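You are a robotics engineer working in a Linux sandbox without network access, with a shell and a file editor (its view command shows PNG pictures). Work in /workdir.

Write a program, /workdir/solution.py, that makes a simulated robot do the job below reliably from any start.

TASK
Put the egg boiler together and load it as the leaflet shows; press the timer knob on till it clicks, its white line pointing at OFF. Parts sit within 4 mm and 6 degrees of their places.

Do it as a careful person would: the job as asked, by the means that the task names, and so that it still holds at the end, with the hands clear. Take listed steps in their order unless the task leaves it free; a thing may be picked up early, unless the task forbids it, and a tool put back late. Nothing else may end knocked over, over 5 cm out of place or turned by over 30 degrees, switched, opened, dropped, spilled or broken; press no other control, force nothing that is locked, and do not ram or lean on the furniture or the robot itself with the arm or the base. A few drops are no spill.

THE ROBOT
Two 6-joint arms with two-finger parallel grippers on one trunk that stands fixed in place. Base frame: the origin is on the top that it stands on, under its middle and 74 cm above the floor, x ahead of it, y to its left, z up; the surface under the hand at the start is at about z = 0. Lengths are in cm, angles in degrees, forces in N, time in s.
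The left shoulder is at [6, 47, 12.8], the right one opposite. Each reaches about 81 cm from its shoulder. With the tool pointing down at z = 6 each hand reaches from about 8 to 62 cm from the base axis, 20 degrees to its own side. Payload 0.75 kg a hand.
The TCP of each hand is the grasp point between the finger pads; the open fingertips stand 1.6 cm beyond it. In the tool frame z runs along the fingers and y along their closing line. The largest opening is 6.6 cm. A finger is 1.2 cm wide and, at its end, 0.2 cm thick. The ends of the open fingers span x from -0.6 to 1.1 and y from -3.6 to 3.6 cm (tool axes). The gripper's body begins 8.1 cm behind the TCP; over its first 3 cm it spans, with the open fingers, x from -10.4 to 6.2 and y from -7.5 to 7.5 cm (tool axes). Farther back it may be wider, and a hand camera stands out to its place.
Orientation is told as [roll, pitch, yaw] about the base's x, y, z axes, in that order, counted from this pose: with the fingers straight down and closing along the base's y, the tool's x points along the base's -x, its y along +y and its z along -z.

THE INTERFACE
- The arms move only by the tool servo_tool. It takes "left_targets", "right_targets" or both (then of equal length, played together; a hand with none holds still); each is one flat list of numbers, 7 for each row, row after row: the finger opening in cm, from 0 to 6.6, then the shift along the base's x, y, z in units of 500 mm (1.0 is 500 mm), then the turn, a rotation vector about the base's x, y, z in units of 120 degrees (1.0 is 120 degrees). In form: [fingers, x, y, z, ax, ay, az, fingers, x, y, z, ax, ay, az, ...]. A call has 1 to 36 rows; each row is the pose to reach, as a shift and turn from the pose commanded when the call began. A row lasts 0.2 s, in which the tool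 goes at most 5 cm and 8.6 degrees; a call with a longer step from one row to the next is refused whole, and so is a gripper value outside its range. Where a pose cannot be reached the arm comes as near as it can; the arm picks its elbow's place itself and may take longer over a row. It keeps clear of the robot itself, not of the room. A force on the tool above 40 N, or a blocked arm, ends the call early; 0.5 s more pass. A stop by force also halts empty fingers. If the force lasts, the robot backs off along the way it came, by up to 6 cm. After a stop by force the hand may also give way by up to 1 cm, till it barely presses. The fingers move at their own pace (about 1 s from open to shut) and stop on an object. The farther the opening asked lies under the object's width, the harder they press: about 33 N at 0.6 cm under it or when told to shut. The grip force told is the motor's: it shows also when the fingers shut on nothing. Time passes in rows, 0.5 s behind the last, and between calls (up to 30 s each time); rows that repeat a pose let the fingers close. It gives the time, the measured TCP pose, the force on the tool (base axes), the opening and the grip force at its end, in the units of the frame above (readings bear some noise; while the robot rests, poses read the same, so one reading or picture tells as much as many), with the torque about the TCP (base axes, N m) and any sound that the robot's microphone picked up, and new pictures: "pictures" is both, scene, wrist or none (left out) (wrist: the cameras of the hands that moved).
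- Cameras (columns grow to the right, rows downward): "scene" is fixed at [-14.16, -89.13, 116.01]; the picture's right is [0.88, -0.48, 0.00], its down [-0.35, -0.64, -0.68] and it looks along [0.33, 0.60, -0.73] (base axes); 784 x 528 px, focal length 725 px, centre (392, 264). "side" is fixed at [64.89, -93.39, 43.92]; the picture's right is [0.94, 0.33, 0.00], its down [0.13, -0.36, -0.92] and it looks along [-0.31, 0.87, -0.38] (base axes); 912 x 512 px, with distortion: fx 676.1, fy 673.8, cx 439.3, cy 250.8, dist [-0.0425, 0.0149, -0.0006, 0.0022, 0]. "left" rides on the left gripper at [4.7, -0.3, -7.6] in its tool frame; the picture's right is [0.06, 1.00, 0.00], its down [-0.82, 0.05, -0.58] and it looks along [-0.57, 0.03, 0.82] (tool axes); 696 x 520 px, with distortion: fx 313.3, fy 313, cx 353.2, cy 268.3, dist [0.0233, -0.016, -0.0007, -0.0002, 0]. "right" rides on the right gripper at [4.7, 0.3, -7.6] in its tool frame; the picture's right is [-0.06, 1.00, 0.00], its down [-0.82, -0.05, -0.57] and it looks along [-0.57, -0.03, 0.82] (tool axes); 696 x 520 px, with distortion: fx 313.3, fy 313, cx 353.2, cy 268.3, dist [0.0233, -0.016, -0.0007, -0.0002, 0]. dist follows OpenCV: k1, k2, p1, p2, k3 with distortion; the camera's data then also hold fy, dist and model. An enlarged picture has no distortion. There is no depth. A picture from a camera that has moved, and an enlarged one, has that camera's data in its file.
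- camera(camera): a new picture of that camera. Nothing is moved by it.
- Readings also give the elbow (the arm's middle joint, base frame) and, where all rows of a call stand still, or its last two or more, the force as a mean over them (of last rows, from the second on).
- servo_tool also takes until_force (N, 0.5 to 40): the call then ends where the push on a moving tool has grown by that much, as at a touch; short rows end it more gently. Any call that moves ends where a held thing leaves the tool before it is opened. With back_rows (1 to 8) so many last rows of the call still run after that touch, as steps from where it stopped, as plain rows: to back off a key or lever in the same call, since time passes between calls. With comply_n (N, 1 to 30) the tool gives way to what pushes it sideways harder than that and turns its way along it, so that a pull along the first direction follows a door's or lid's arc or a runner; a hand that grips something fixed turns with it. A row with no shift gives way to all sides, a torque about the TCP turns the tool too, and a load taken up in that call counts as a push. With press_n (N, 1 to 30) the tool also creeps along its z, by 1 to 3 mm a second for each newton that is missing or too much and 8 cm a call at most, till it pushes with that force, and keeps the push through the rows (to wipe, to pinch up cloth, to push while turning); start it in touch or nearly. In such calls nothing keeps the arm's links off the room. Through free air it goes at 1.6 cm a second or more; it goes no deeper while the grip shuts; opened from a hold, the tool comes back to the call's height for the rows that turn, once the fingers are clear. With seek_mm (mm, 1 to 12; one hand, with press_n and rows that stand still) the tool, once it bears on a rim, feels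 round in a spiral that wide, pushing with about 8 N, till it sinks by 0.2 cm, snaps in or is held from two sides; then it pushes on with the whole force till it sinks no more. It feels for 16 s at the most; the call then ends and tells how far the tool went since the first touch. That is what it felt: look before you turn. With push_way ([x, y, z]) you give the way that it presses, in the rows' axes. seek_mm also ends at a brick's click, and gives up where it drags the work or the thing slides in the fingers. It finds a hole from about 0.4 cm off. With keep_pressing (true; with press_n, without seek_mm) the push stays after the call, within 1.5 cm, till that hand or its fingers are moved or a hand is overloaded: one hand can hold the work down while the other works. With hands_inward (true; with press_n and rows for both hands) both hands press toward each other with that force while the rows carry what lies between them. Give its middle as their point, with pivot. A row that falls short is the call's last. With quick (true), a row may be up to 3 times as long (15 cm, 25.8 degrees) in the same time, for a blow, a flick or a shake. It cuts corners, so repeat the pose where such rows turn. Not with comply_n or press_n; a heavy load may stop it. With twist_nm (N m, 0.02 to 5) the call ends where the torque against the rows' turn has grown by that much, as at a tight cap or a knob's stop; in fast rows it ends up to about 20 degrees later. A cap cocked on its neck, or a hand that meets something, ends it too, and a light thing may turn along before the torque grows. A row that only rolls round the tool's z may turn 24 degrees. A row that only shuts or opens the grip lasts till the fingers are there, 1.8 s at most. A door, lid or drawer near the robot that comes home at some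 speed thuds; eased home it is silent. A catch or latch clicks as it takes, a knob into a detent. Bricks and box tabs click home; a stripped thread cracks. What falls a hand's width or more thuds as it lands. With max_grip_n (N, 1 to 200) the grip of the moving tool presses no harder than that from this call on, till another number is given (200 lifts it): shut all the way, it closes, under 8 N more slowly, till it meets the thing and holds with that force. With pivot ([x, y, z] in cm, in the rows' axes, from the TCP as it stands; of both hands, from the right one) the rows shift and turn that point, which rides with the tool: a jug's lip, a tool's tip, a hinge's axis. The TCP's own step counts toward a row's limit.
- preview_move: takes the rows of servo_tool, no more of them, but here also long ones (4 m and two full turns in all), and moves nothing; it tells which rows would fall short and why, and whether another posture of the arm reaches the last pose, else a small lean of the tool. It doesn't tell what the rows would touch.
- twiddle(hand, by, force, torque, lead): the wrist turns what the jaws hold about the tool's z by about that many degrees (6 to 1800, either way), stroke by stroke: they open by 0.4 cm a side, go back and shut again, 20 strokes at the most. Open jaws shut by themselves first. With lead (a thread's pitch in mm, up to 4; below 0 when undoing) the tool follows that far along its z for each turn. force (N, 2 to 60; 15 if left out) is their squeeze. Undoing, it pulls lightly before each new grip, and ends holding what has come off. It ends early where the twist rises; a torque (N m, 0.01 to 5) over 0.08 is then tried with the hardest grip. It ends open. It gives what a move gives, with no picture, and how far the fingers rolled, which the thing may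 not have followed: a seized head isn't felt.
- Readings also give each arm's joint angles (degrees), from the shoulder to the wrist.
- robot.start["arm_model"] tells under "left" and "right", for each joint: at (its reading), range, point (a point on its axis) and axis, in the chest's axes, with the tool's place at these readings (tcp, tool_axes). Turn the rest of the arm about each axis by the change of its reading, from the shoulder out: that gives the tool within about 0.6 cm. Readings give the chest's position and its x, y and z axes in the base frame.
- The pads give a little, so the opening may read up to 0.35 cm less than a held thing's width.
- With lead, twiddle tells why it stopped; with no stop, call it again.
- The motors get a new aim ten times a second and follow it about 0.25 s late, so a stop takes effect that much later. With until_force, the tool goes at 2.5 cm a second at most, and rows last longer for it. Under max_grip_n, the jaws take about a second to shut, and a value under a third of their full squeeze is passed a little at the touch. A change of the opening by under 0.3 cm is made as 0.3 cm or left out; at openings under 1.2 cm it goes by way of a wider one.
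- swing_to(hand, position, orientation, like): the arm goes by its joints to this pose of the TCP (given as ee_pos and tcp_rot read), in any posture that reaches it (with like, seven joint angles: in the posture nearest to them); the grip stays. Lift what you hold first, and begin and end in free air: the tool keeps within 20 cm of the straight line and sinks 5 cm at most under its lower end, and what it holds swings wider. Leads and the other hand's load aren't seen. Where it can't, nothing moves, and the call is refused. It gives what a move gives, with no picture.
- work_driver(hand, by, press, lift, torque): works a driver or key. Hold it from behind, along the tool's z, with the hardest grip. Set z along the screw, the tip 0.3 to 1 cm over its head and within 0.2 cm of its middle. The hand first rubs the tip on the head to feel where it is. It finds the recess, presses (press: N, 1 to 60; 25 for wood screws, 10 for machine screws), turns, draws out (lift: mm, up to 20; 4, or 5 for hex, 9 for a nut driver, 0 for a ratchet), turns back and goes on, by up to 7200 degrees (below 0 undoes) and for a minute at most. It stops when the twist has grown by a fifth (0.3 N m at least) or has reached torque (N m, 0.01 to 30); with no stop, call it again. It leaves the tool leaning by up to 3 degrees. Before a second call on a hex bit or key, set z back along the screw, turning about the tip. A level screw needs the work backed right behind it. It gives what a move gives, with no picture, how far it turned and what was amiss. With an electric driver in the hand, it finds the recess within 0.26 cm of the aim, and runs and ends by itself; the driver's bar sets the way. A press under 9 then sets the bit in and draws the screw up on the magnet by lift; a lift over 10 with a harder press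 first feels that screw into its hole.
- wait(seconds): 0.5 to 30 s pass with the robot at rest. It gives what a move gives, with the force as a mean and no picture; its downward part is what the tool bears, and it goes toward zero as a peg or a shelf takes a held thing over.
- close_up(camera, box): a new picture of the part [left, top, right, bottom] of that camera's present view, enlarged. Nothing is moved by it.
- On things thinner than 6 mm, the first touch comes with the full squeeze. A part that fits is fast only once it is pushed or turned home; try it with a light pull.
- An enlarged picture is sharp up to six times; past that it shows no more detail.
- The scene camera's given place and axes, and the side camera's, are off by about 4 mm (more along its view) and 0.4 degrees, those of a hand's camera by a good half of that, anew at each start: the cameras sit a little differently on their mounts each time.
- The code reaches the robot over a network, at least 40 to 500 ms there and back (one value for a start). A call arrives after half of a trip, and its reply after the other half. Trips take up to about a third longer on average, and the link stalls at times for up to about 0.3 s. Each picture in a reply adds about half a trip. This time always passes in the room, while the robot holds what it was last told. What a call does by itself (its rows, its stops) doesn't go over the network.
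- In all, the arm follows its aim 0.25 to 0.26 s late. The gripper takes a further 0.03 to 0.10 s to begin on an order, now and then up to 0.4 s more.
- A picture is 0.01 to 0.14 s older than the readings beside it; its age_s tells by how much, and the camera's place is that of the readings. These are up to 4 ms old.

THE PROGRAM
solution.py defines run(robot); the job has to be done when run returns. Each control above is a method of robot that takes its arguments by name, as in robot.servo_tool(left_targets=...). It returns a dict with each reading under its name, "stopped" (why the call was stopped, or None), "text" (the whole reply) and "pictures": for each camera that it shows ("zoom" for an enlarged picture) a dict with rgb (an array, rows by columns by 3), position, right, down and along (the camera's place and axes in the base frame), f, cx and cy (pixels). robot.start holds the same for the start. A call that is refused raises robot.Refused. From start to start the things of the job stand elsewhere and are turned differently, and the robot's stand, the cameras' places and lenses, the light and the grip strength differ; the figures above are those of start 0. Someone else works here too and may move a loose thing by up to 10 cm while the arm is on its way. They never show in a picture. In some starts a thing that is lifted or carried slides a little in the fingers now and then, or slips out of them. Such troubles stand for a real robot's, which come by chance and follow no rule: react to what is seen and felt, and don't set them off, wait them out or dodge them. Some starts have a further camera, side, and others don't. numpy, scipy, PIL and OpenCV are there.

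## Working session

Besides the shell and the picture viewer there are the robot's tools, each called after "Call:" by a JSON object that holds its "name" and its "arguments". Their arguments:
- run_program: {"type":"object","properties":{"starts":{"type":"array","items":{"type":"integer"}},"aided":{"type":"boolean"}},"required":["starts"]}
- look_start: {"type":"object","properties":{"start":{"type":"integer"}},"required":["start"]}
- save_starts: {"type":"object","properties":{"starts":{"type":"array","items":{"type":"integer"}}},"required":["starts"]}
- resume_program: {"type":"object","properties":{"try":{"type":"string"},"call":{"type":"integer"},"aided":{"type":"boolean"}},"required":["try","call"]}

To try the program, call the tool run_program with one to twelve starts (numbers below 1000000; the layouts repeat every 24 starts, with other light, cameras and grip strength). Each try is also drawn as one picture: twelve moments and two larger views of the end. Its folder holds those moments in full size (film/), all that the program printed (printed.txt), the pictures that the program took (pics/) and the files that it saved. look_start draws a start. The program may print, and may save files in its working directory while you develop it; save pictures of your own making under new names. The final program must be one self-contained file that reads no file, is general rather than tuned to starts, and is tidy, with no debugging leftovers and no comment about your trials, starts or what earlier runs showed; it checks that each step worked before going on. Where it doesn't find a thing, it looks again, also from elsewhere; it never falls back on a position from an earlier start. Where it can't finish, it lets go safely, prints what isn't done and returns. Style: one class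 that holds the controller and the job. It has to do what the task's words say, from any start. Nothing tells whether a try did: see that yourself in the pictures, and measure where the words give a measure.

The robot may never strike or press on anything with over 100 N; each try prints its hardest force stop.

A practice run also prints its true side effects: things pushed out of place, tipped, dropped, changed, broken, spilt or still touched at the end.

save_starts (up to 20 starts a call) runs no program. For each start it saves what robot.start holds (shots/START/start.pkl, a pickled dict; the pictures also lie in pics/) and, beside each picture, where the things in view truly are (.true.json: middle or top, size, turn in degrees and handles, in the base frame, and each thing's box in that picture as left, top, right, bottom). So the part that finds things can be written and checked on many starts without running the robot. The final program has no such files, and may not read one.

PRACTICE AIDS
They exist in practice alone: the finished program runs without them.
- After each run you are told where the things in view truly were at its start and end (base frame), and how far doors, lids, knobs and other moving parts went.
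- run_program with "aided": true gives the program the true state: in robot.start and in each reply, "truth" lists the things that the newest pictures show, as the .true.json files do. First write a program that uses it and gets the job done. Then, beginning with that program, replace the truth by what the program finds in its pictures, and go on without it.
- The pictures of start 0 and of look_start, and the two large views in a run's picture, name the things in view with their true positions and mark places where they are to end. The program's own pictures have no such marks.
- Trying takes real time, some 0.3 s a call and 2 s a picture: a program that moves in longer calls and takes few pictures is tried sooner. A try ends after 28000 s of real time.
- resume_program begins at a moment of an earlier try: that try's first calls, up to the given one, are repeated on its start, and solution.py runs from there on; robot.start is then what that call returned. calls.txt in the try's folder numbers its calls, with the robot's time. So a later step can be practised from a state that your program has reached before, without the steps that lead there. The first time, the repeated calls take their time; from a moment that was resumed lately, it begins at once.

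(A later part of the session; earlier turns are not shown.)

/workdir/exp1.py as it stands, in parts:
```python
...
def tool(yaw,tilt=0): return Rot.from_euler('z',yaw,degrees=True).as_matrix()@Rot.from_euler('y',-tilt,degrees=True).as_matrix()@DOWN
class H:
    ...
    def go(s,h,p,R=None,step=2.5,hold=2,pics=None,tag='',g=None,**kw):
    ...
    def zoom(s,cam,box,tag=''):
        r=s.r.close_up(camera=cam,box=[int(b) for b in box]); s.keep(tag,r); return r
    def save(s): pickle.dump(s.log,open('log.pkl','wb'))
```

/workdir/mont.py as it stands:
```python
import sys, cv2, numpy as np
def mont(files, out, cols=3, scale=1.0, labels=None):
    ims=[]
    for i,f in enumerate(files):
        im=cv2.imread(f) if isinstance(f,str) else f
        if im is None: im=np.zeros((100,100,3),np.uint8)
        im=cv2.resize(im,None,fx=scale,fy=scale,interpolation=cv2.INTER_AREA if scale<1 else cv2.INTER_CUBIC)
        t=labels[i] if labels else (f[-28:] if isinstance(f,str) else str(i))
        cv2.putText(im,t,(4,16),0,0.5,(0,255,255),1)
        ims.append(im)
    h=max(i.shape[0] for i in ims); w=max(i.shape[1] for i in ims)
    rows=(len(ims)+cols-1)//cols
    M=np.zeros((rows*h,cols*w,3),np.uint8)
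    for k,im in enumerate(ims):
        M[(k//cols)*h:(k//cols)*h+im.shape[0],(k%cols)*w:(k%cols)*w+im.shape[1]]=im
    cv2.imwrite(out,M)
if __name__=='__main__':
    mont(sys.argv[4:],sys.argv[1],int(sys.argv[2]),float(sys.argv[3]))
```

View /workdir/view/a.png

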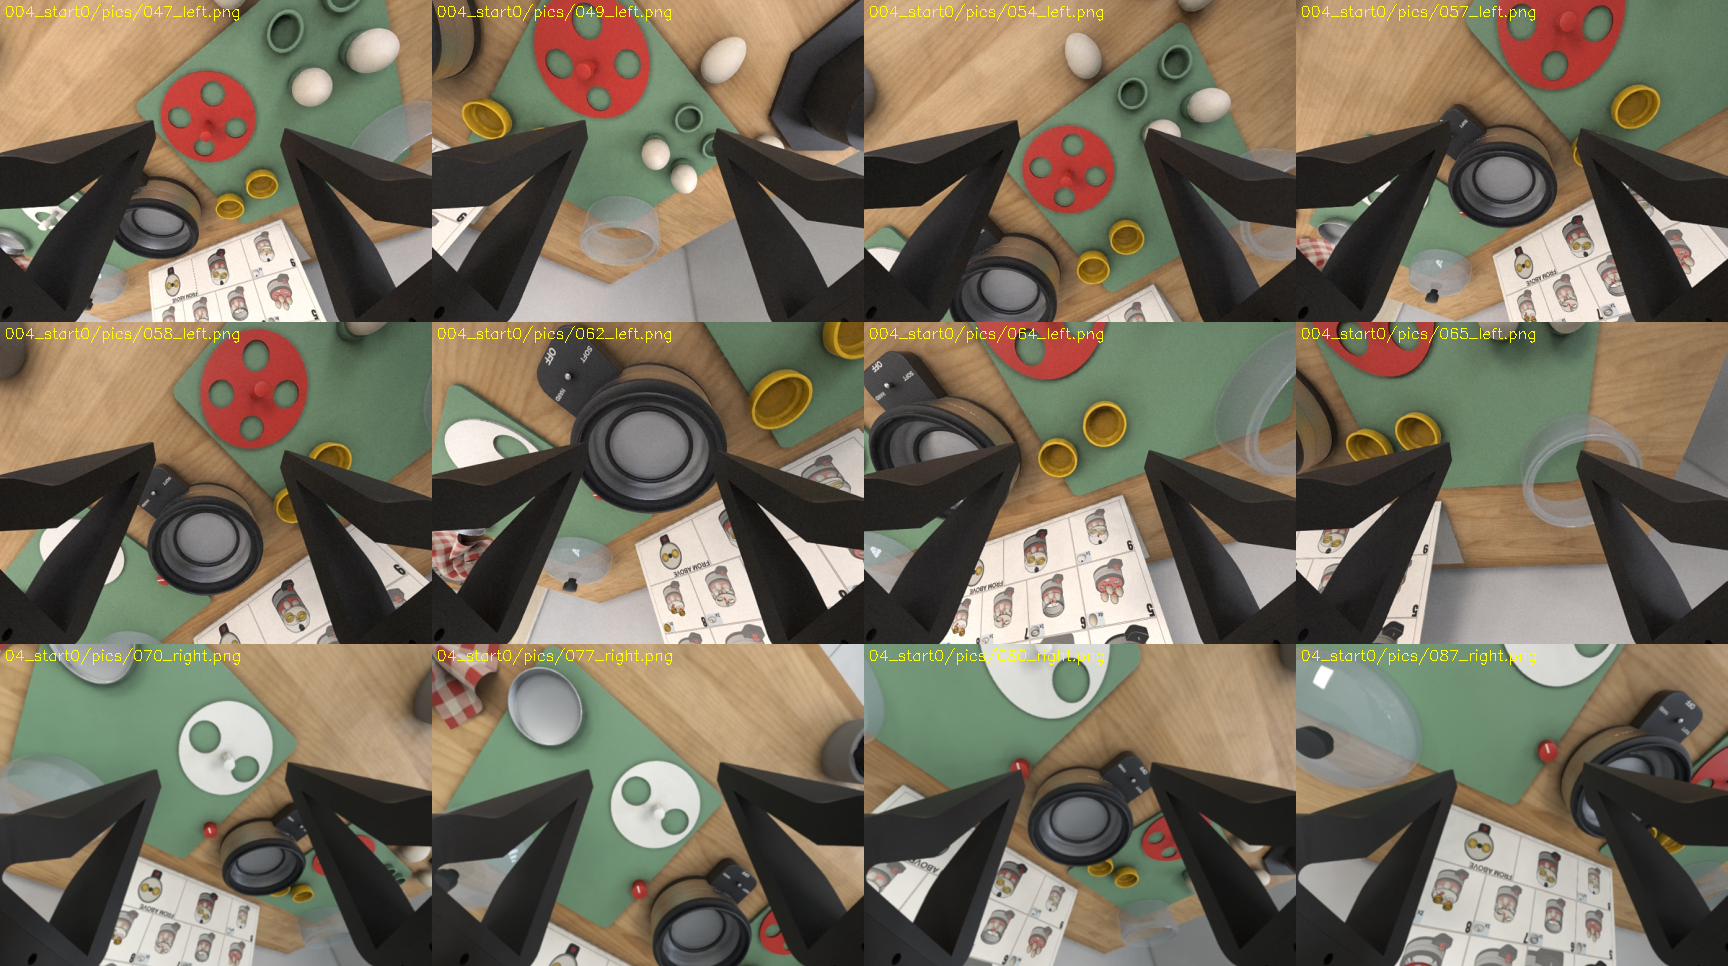

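```bash
cd /workdir; cat >> exp1.py <<'E'
def project(p,X):
    d=np.atleast_2d(X)-p['position']; x=d@p['right']/(d@p['along']); y=d@p['down']/(d@p['along'])
    if p.get('dist') is not None:
        k1,k2,p1,p2,k3=p['dist']; r2=x*x+y*y; k=1+k1*r2+k2*r2*r2
        x,y=x*k+2*p1*x*y+p2*(r2+2*x*x),y*k+p1*(r2+2*y*y)+2*p2*x*y
    return np.c_[p['cx']+p['f']*x,p['cy']+p.get('fy',p['f'])*y]
def boxof(p,c,size,m=1.1):
    c=np.array(c); r=max(size[:2])/2*m; h=size[2]/2*m
    a=np.linspace(0,6.28,16); X=np.r_[np.c_[r*np.cos(a),r*np.sin(a),0*a+h],np.c_[r*np.cos(a),r*np.sin(a),0*a-h]]+c
    u=project(p,X); H_,W=p['rgb'].shape[:2]
    return [max(0,u[:,0].min()),max(0,u[:,1].min()),min(W,u[:,0].max()),min(H_,u[:,1].max())]
E
cat > solution.py <<'E'
import sys; sys.path.insert(0,'/workdir')
from exp1 import *
def run(robot):
    s=H(robot)
    T={}
    for t in robot.start['truth']: T.setdefault(t['name'],[]).append(t)
    s.go('right',[18,-50,30],tool(0,0),tag='park')
    s.go('left',[18,50,30],tool(0,0),tag='park')
    for cam in ('scene','side'):
        p=robot.start['pictures'][cam]
        for n in ['egg boiler base','water dish','red egg rack','steam ring','white cup rack','poaching cup','boiler lid','timer knob','white egg']:
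            t=T[n][0]; s.zoom(cam,boxof(p,t['centre'],t['size']),tag=n)
    def look(h,n,yaw,tilt,dist,k=0,up=18):
        t=T[n][k]; R=tool(yaw,tilt); c=np.array(t['centre'])
        d=R@np.array([-0.25,0,0.97]); cam=c-d*dist; p=cam-R@np.array([4.7,0,-7.6])
        s.go(h,[*s.cmd[h][0][:2],max(up,s.cmd[h][0][2])])
        r=s.go(h,p,R,pics='wrist',tag=n); print(p)
        s.zoom(h,boxof(r['pictures'][h],t['centre'],t['size'],1.35),tag=n)
    look('right','water dish',30,0,22); look('right','water dish',30,30,22)
    look('right','boiler lid',20,0,30); look('right','boiler lid',20,35,28)
    look('right','white cup rack',50,0,26); look('right','white cup rack',50,30,24)
    look('right','timer knob',50,0,20); look('right','timer knob',50,30,20)
    look('right','egg boiler base',55,10,30); look('right','egg boiler base',55,35,30)
    s.go('right',[25,-30,25],tool(30,0)); s.go('right',[18,-50,30],tool(0,0),tag='park')
    look('left','steam ring',0,0,30); look('left','steam ring',0,35,28)
    look('left','red egg rack',-50,0,26); look('left','red egg rack',-50,30,24)
    look('left','poaching cup',-40,0,20); look('left','poaching cup',-40,35,22)
    look('left','egg boiler base',-55,10,30); look('left','egg boiler base',-55,35,30)
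    r=s.go('left',[42,12,22],tool(-20,30),pics='wrist',tag='leaflet')
    for b in ([100,0,400,230],[300,0,600,230],[200,150,500,380]): s.zoom('left',b,'leaflet')
    s.save(); print('.'*2000)
E
```

```text
(no output)
```

Call:
{"name": "run_program", "arguments": {"starts": [14], "aided": true}}

```text
start 14: the program ran to its end; ended at 103 s after 80 calls; force stops 0; side effects: none; picture: runs/005_start14/film.png
truly, at the start (base frame, cm): egg boiler base middle [35.7, 1.2, 3.9], turned -92.0 degrees; water dish middle [26.6, -39.3, 1.6], turned 148.0 degrees; red egg rack middle [29.3, 19.5, 3.4], turned -90.0 degrees; white egg middle [25.1, 40.4, 4.3], turned -90.0 degrees; white egg middle [31.9, 40.4, 4.3], turned -90.0 degrees; white egg middle [18.2, 21.1, 2.9], turned 5.0 degrees; white egg middle [31.9, 33.6, 4.3], turned -90.0 degrees; steam ring middle [44.8, 45.9, 4.1], turned 95.0 degrees; white cup rack middle [29.3, -19.8, 3.1], turned -90.0 degrees; poaching cup middle [43.5, 21.0, 2.2], turned -90.0 degrees; poaching cup middle [50.0, 15.5, 2.2], turned -90.0 degrees; boiler lid middle [45.0, -35.5, 5.0], turned -90.0 degrees; timer knob middle [48.4, -17.7, 1.7], turned -75.0 degrees; red napkin middle [30.8, -57.2, 2.1], its own corners [[31.3, -55.2, 0.1], [40.4, -59.6, 0.2], [37.1, -49.0, 0.1], [20.7, -53.4, 0.1]], 33% lying open; green drying board middle [37.5, -28.0, 0.4], turned -90.0 degrees; green drying board middle [37.5, 28.0, 1.2], turned -90.0 degrees
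truly, at the end (base frame, cm): egg boiler base middle [35.7, 1.2, 3.9], turned -92.0 degrees; water dish middle [26.6, -39.3, 1.6], turned 148.0 degrees; red egg rack middle [32.2, 18.7, 3.4], turned -90.0 degrees; white egg middle [25.1, 40.4, 4.3], turned -90.0 degrees; white egg middle [31.9, 40.4, 4.3], turned -90.0 degrees; white egg middle [18.2, 21.1, 2.9], turned 5.0 degrees; white egg middle [31.9, 33.6, 4.3], turned -90.0 degrees; steam ring middle [44.8, 45.9, 4.1], turned 95.0 degrees; white cup rack middle [29.3, -19.8, 3.1], turned -90.0 degrees; poaching cup middle [43.5, 21.0, 2.2], turned -90.0 degrees; poaching cup middle [50.0, 15.5, 2.2], turned -90.0 degrees; boiler lid middle [45.0, -35.5, 5.0], turned -90.0 degrees; timer knob middle [48.4, -17.7, 1.7], turned -75.0 degrees; green drying board middle [37.5, 28.0, 1.2], turned -90.0 degrees; egg boiler leaflet middle [66.9, -2.2, 13.3], turned -91.0 degrees; red napkin middle [30.8, -57.2, 2.1], its own corners [[31.3, -55.2, 0.1], [40.4, -59.6, 0.2], [37.1, -49.0, 0.1], [20.7, -53.4, 0.1]], 33% lying open
 [57.2, 17.9, 0.0, 63.7, -0.4, 88.8, 2.1]
[31.97697413  6.51703198 24.58715179]
 left t96.8 err [ 0.06  0.22 -0.34] [ 0.2  0.2 -0.1] F [-7.1, 12.0, -5.4] None [57.3, 17.9, 0.0, 63.6, -0.4, 88.8, 2.1]
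egg boiler base left t98.8 err [ 0.19 -0.05 -0.39] [0.3 0.5 0. ] F [5.0, -8.6, 2.3] None [58.4, -11.6, 0.0, 115.9, -2.6, 41.5, 4.9]
[27.31114687 13.18052387 19.90575493]
leaflet left t101.6 err [-0.41  0.1  -0.49] [ 0.5  0.3 -0.4] F [-7.3, 7.4, -3.2] None [50.2, 10.2, 0.0, 84.4, -16.7, 60.4, 34.7]
................................................................................................................................................................................................................................................................................................................................................................................................................................................................................................................................................................................................................................................................................................................................................................................................................................................................................................................................................................................................................................................................................................................................................................................................................................................................................................................................................................................................................................................................................................................................................................................................................................................................................................................................................................................................................................................................................................................................................................................................................................................................................
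```

```bash
cd /workdir; ls runs/*start14/pics | grep png | tr '\n' ' '; python3 - <<'E'
import glob
from mont import mont
f=sorted(glob.glob('runs/005_start14/pics/*zoom.png'))
mont([f[i] for i in (9,10,12,14,15,16,17,0,3)],'view/a.png',3,0.72)
mont([f[i] for i in (18,20,21,24,26,27,28,29,32)],'view/b.png',3,0.9)
E
```

```text
000_left.png 000_right.png 000_scene.png 000_side.png 004_zoom.png 005_zoom.png 006_zoom.png 007_zoom.png 008_zoom.png 009_zoom.png 010_zoom.png 011_zoom.png 012_zoom.png 013_zoom.png 014_zoom.png 015_zoom.png 016_zoom.png 017_zoom.png 018_zoom.png 019_zoom.png 021_zoom.png 022_zoom.png 024_right.png 025_zoom.png 028_right.png 029_zoom.png 032_right.png 033_zoom.png 036_right.png 037_zoom.png 039_right.png 041_zoom.png 043_right.png 044_zoom.png 047_right.png 048_zoom.png 051_right.png 052_zoom.png 054_right.png 056_zoom.png 058_right.png 059_zoom.png 064_left.png 066_zoom.png 068_left.png 069_zoom.png 072_left.png 073_zoom.png 076_left.png 077_zoom.png 079_left.png 081_zoom.png 083_left.png 084_zoom.png 087_left.png 088_zoom.png 090_left.png 092_zoom.png 093_left.png 094_zoom.png 095_zoom.png 096_zoom.png 
```

View /workdir/view/a.png

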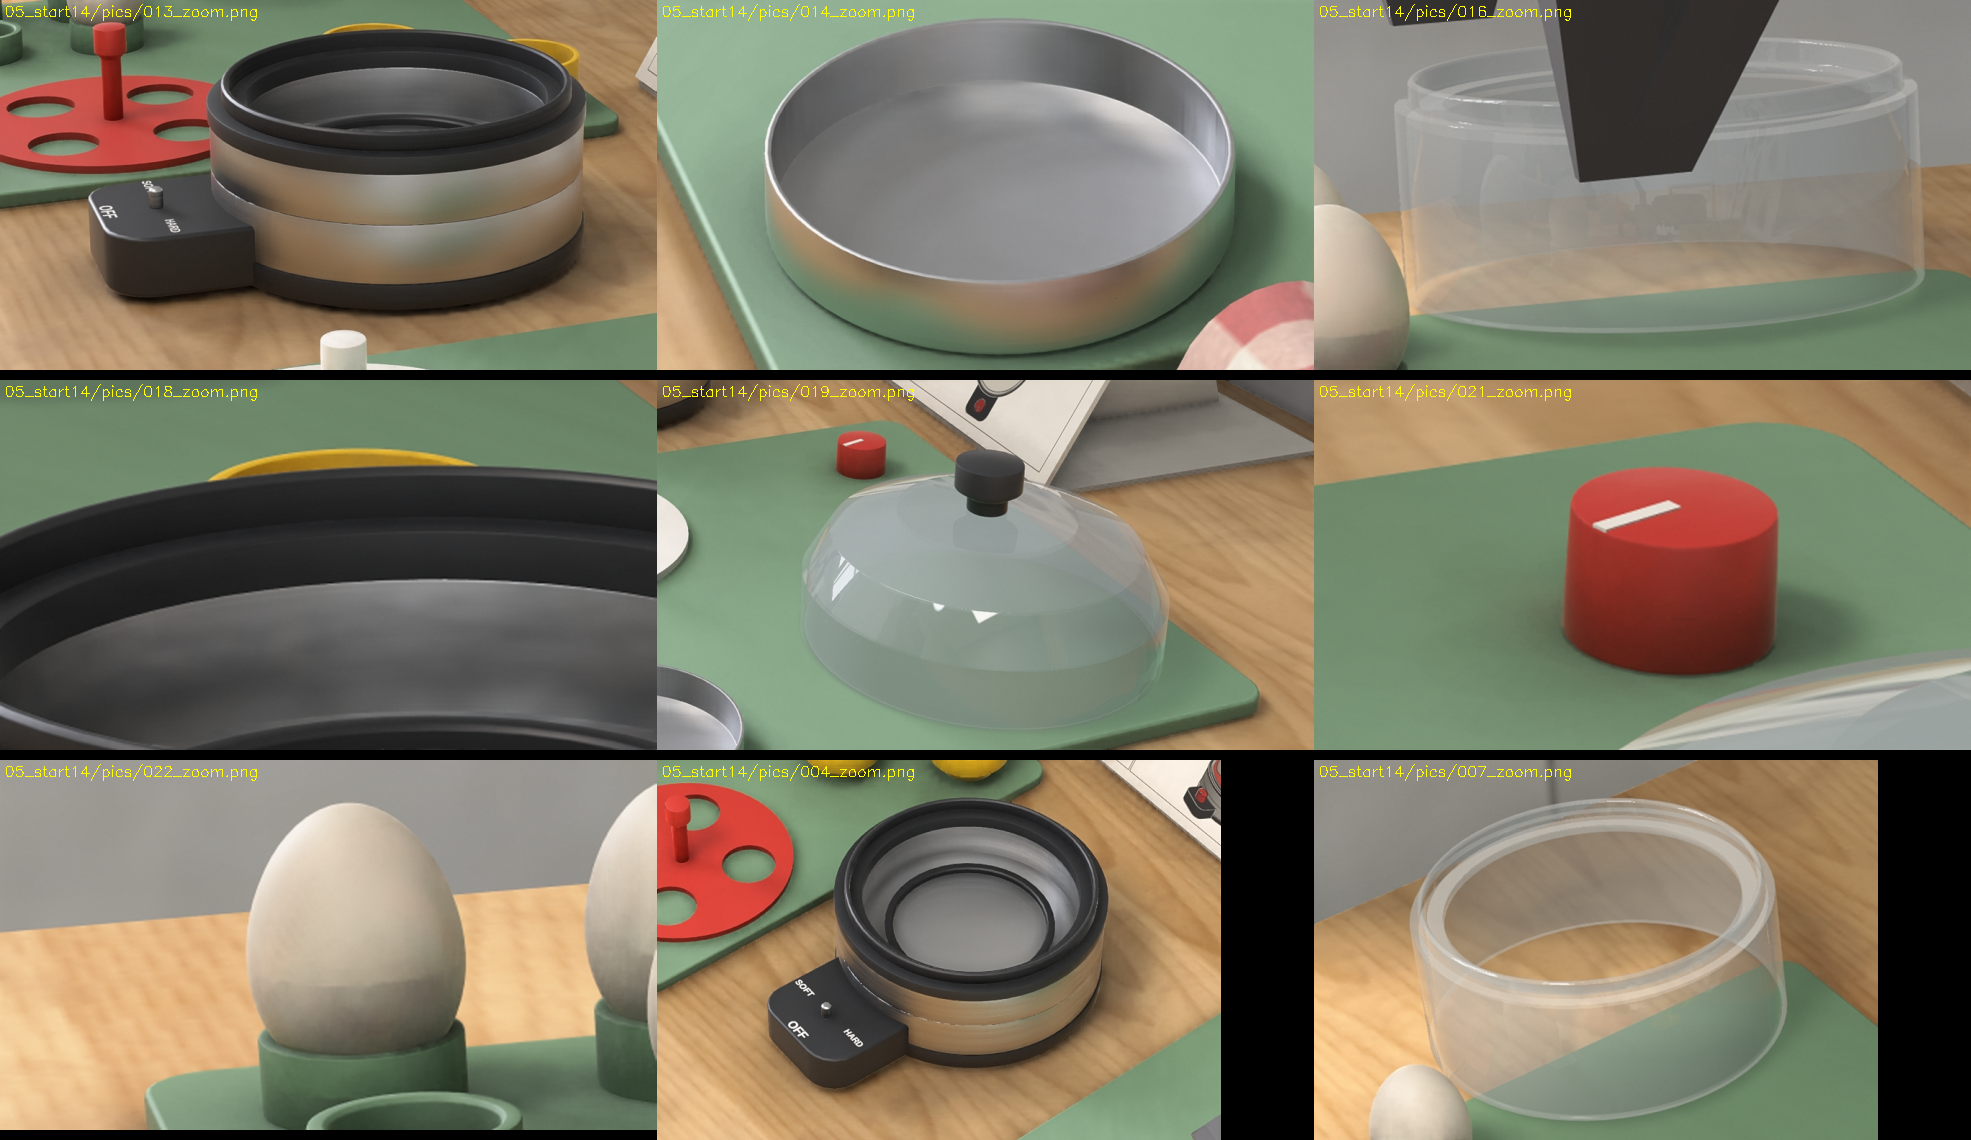

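View /workdir/view/b.png

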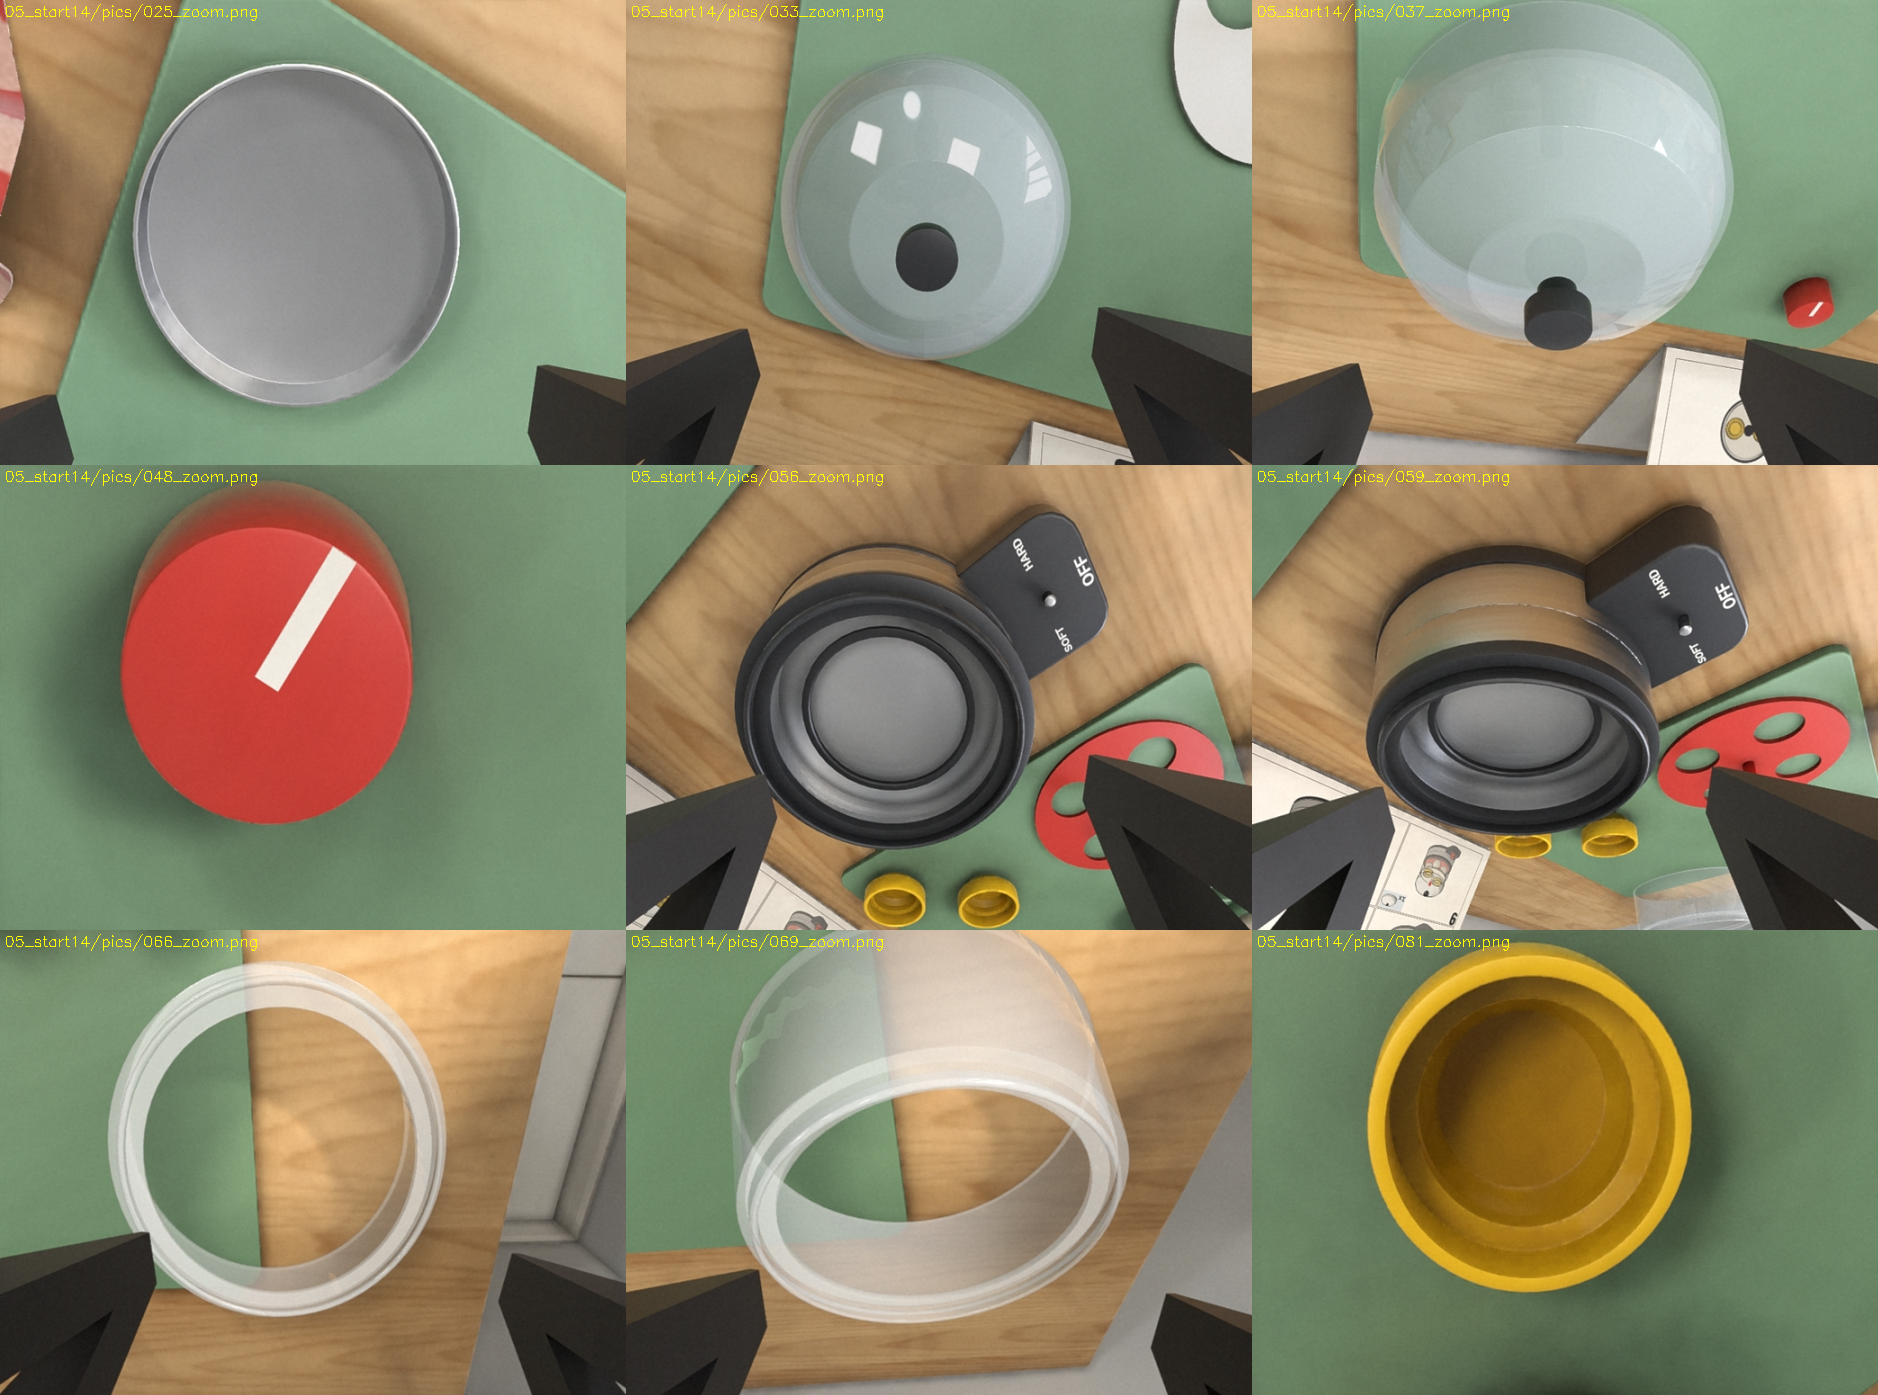

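```bash
cd /workdir
cat > v0.py <<'E'
import numpy as np, cv2, pickle
from scipy.spatial.transform import Rotation as Rot
from scipy.optimize import least_squares
from scipy.ndimage import map_coordinates
def rotv(v): return Rot.from_rotvec(v).as_matrix()
def logv(R): return Rot.from_matrix(R).as_rotvec()
def mkview(p):
    R=np.array([p['right'],p['down'],p['along']]).T; u,_,vt=np.linalg.svd(R)
    return dict(img=cv2.GaussianBlur(p['rgb'].astype(np.float32),(0,0),1.0),rgb=p['rgb'],R=u@vt,C=np.array(p['position'],float),f=p['f'],fy=p.get('fy',p['f']),cx=p['cx'],cy=p['cy'],dist=p.get('dist'))
def proj(v,X,R=None,C=None):
    d=(X-(v['C'] if C is None else C))@(v['R'] if R is None else R); z=np.maximum(d[...,2],1e-3); x=d[...,0]/z; y=d[...,1]/z
    if v['dist'] is not None:
        k1,k2,p1,p2,k3=v['dist']; r2=np.minimum(x*x+y*y,2.5); k=1+k1*r2+k2*r2*r2
        x,y=x*k+2*p1*x*y+p2*(r2+2*x*x),y*k+p1*(r2+2*y*y)+2*p2*x*y
    return np.stack([v['cx']+v['f']*x-.5,v['cy']+v['fy']*y-.5],-1)
def samp(img,u): return cv2.remap(img,u[...,0].astype(np.float32),u[...,1].astype(np.float32),cv2.INTER_LINEAR,borderMode=cv2.BORDER_REPLICATE)
def circ(c,r,z,n=180):
    a=np.arange(n)*2*np.pi/n
    return np.c_[c[0]+r*np.cos(a),c[1]+r*np.sin(a),0*a+z],np.c_[-np.sin(a),np.cos(a),0*a]
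def grads(v):
    if 'gx' not in v:
        v['gx']=cv2.Sobel(v['img'],-1,1,0)/8; v['gy']=cv2.Sobel(v['img'],-1,0,1)/8
    return v['gx'],v['gy']
def escore(v,X,T,R=None,C=None,sat=3.):
    u=proj(v,X,R,C); t=proj(v,X+0.01*T,R,C)-u; t/=np.linalg.norm(t,axis=-1,keepdims=True)+1e-9
    gx,gy=grads(v)
    if u.ndim==2: u=u[None];t=t[None]
    gx=samp(gx,u); gy=samp(gy,u)
    gn=np.linalg.norm(gx*t[...,1:]-gy*t[...,:1],axis=-1); gt=np.linalg.norm(gx*t[...,:1]+gy*t[...,1:],axis=-1)
    g=np.maximum(gn-gt,0); return g/(g+sat)
E
cat > m1.py <<'E'
# rz-maps from the fixed cameras
from v0 import *
import sys
L=pickle.load(open('runs/005_start14/log.pkl','rb'))
T={}
for t in L[0]['truth']: T.setdefault(t['name'],[]).append(t)
Z=[d for d in L if 'zoom' in d['pictures']]
out=[]
for i,(r0,z0) in {9:(8.35,0),0:(8.35,0),10:(4.6,.8),11:(7.2,1.1),13:(7.2,1.1),5:(2.8,3.6),15:(8.15,.8),6:(8.15,.8),16:(1.4,2.6),17:(2.15,4)}.items():
    v=mkview(Z[i]['pictures']['zoom']); t=T[Z[i]['tag']][0]; c=np.array(t['centre'])
    # orthographic-like resample in a plane through the axis that faces the camera
    d=c-v['C']; d[2]=0; d/=np.linalg.norm(d); e=np.array([d[1],-d[0],0])
    w=max(t['size'][:2])/2*1.25; s=900/(2*w)
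    xs=np.arange(900)/s-w; zs=c[2]+w*0.8-np.arange(720)/s
    X=c*[1,1,0]+xs[None,:,None]*e+zs[:,None,None]*np.array([0,0,1.])
    im=samp(v['rgb'],proj(v,X))[...,::-1].copy()
    im=(255*(im/255.)**0.7).astype(np.uint8)
    for k in range(-14,15):
        x=int((k+w)*s); cv2.line(im,(x,0),(x,12),(0,0,255),1); cv2.putText(im,str(k),(x-5,26),0,.4,(0,0,255),1)
        y=int((zs[0]-k)*s); cv2.line(im,(0,y),(12,y),(0,0,255),1); cv2.putText(im,str(k),(14,y+4),0,.4,(0,0,255),1)
    cv2.imwrite(f'view/o{i}.png',im)
    print(i,Z[i]['tag'],c,'px/cm',s,'elev',np.degrees(np.arcsin((v['C']-c)[2]/np.linalg.norm(v['C']-c))))
E
python3 m1.py; python3 mont.py view/a.png 2 1 view/o9.png view/o0.png view/o5.png view/o15.png
```

```text
9 egg boiler base [35.7  1.2  3.9] px/cm 33.17972350230415 elev 19.53459773895675
0 egg boiler base [35.7  1.2  3.9] px/cm 33.17972350230415 elev 46.03365719761887
10 water dish [ 26.6 -39.3   1.6] px/cm 78.26086956521739 elev 33.451677649284726
11 red egg rack [29.3 19.5  3.4] px/cm 50.0 elev 17.128404029505262
13 white cup rack [ 29.3 -19.8   3.1] px/cm 50.0 elev 25.153451800367552
5 poaching cup [43.5 21.   2.2] px/cm 128.57142857142858 elev 41.283601291104326
15 boiler lid [ 45.  -35.5   5. ] px/cm 44.171779141104295 elev 26.322005702793852
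6 boiler lid [ 45.  -35.5   5. ] px/cm 44.171779141104295 elev 50.76866205050644
16 timer knob [ 48.4 -17.7   1.7] px/cm 257.14285714285717 elev 23.46000622611061
17 white egg [25.1 40.4  4.3] px/cm 167.4418604651163 elev 14.313536737003773
```

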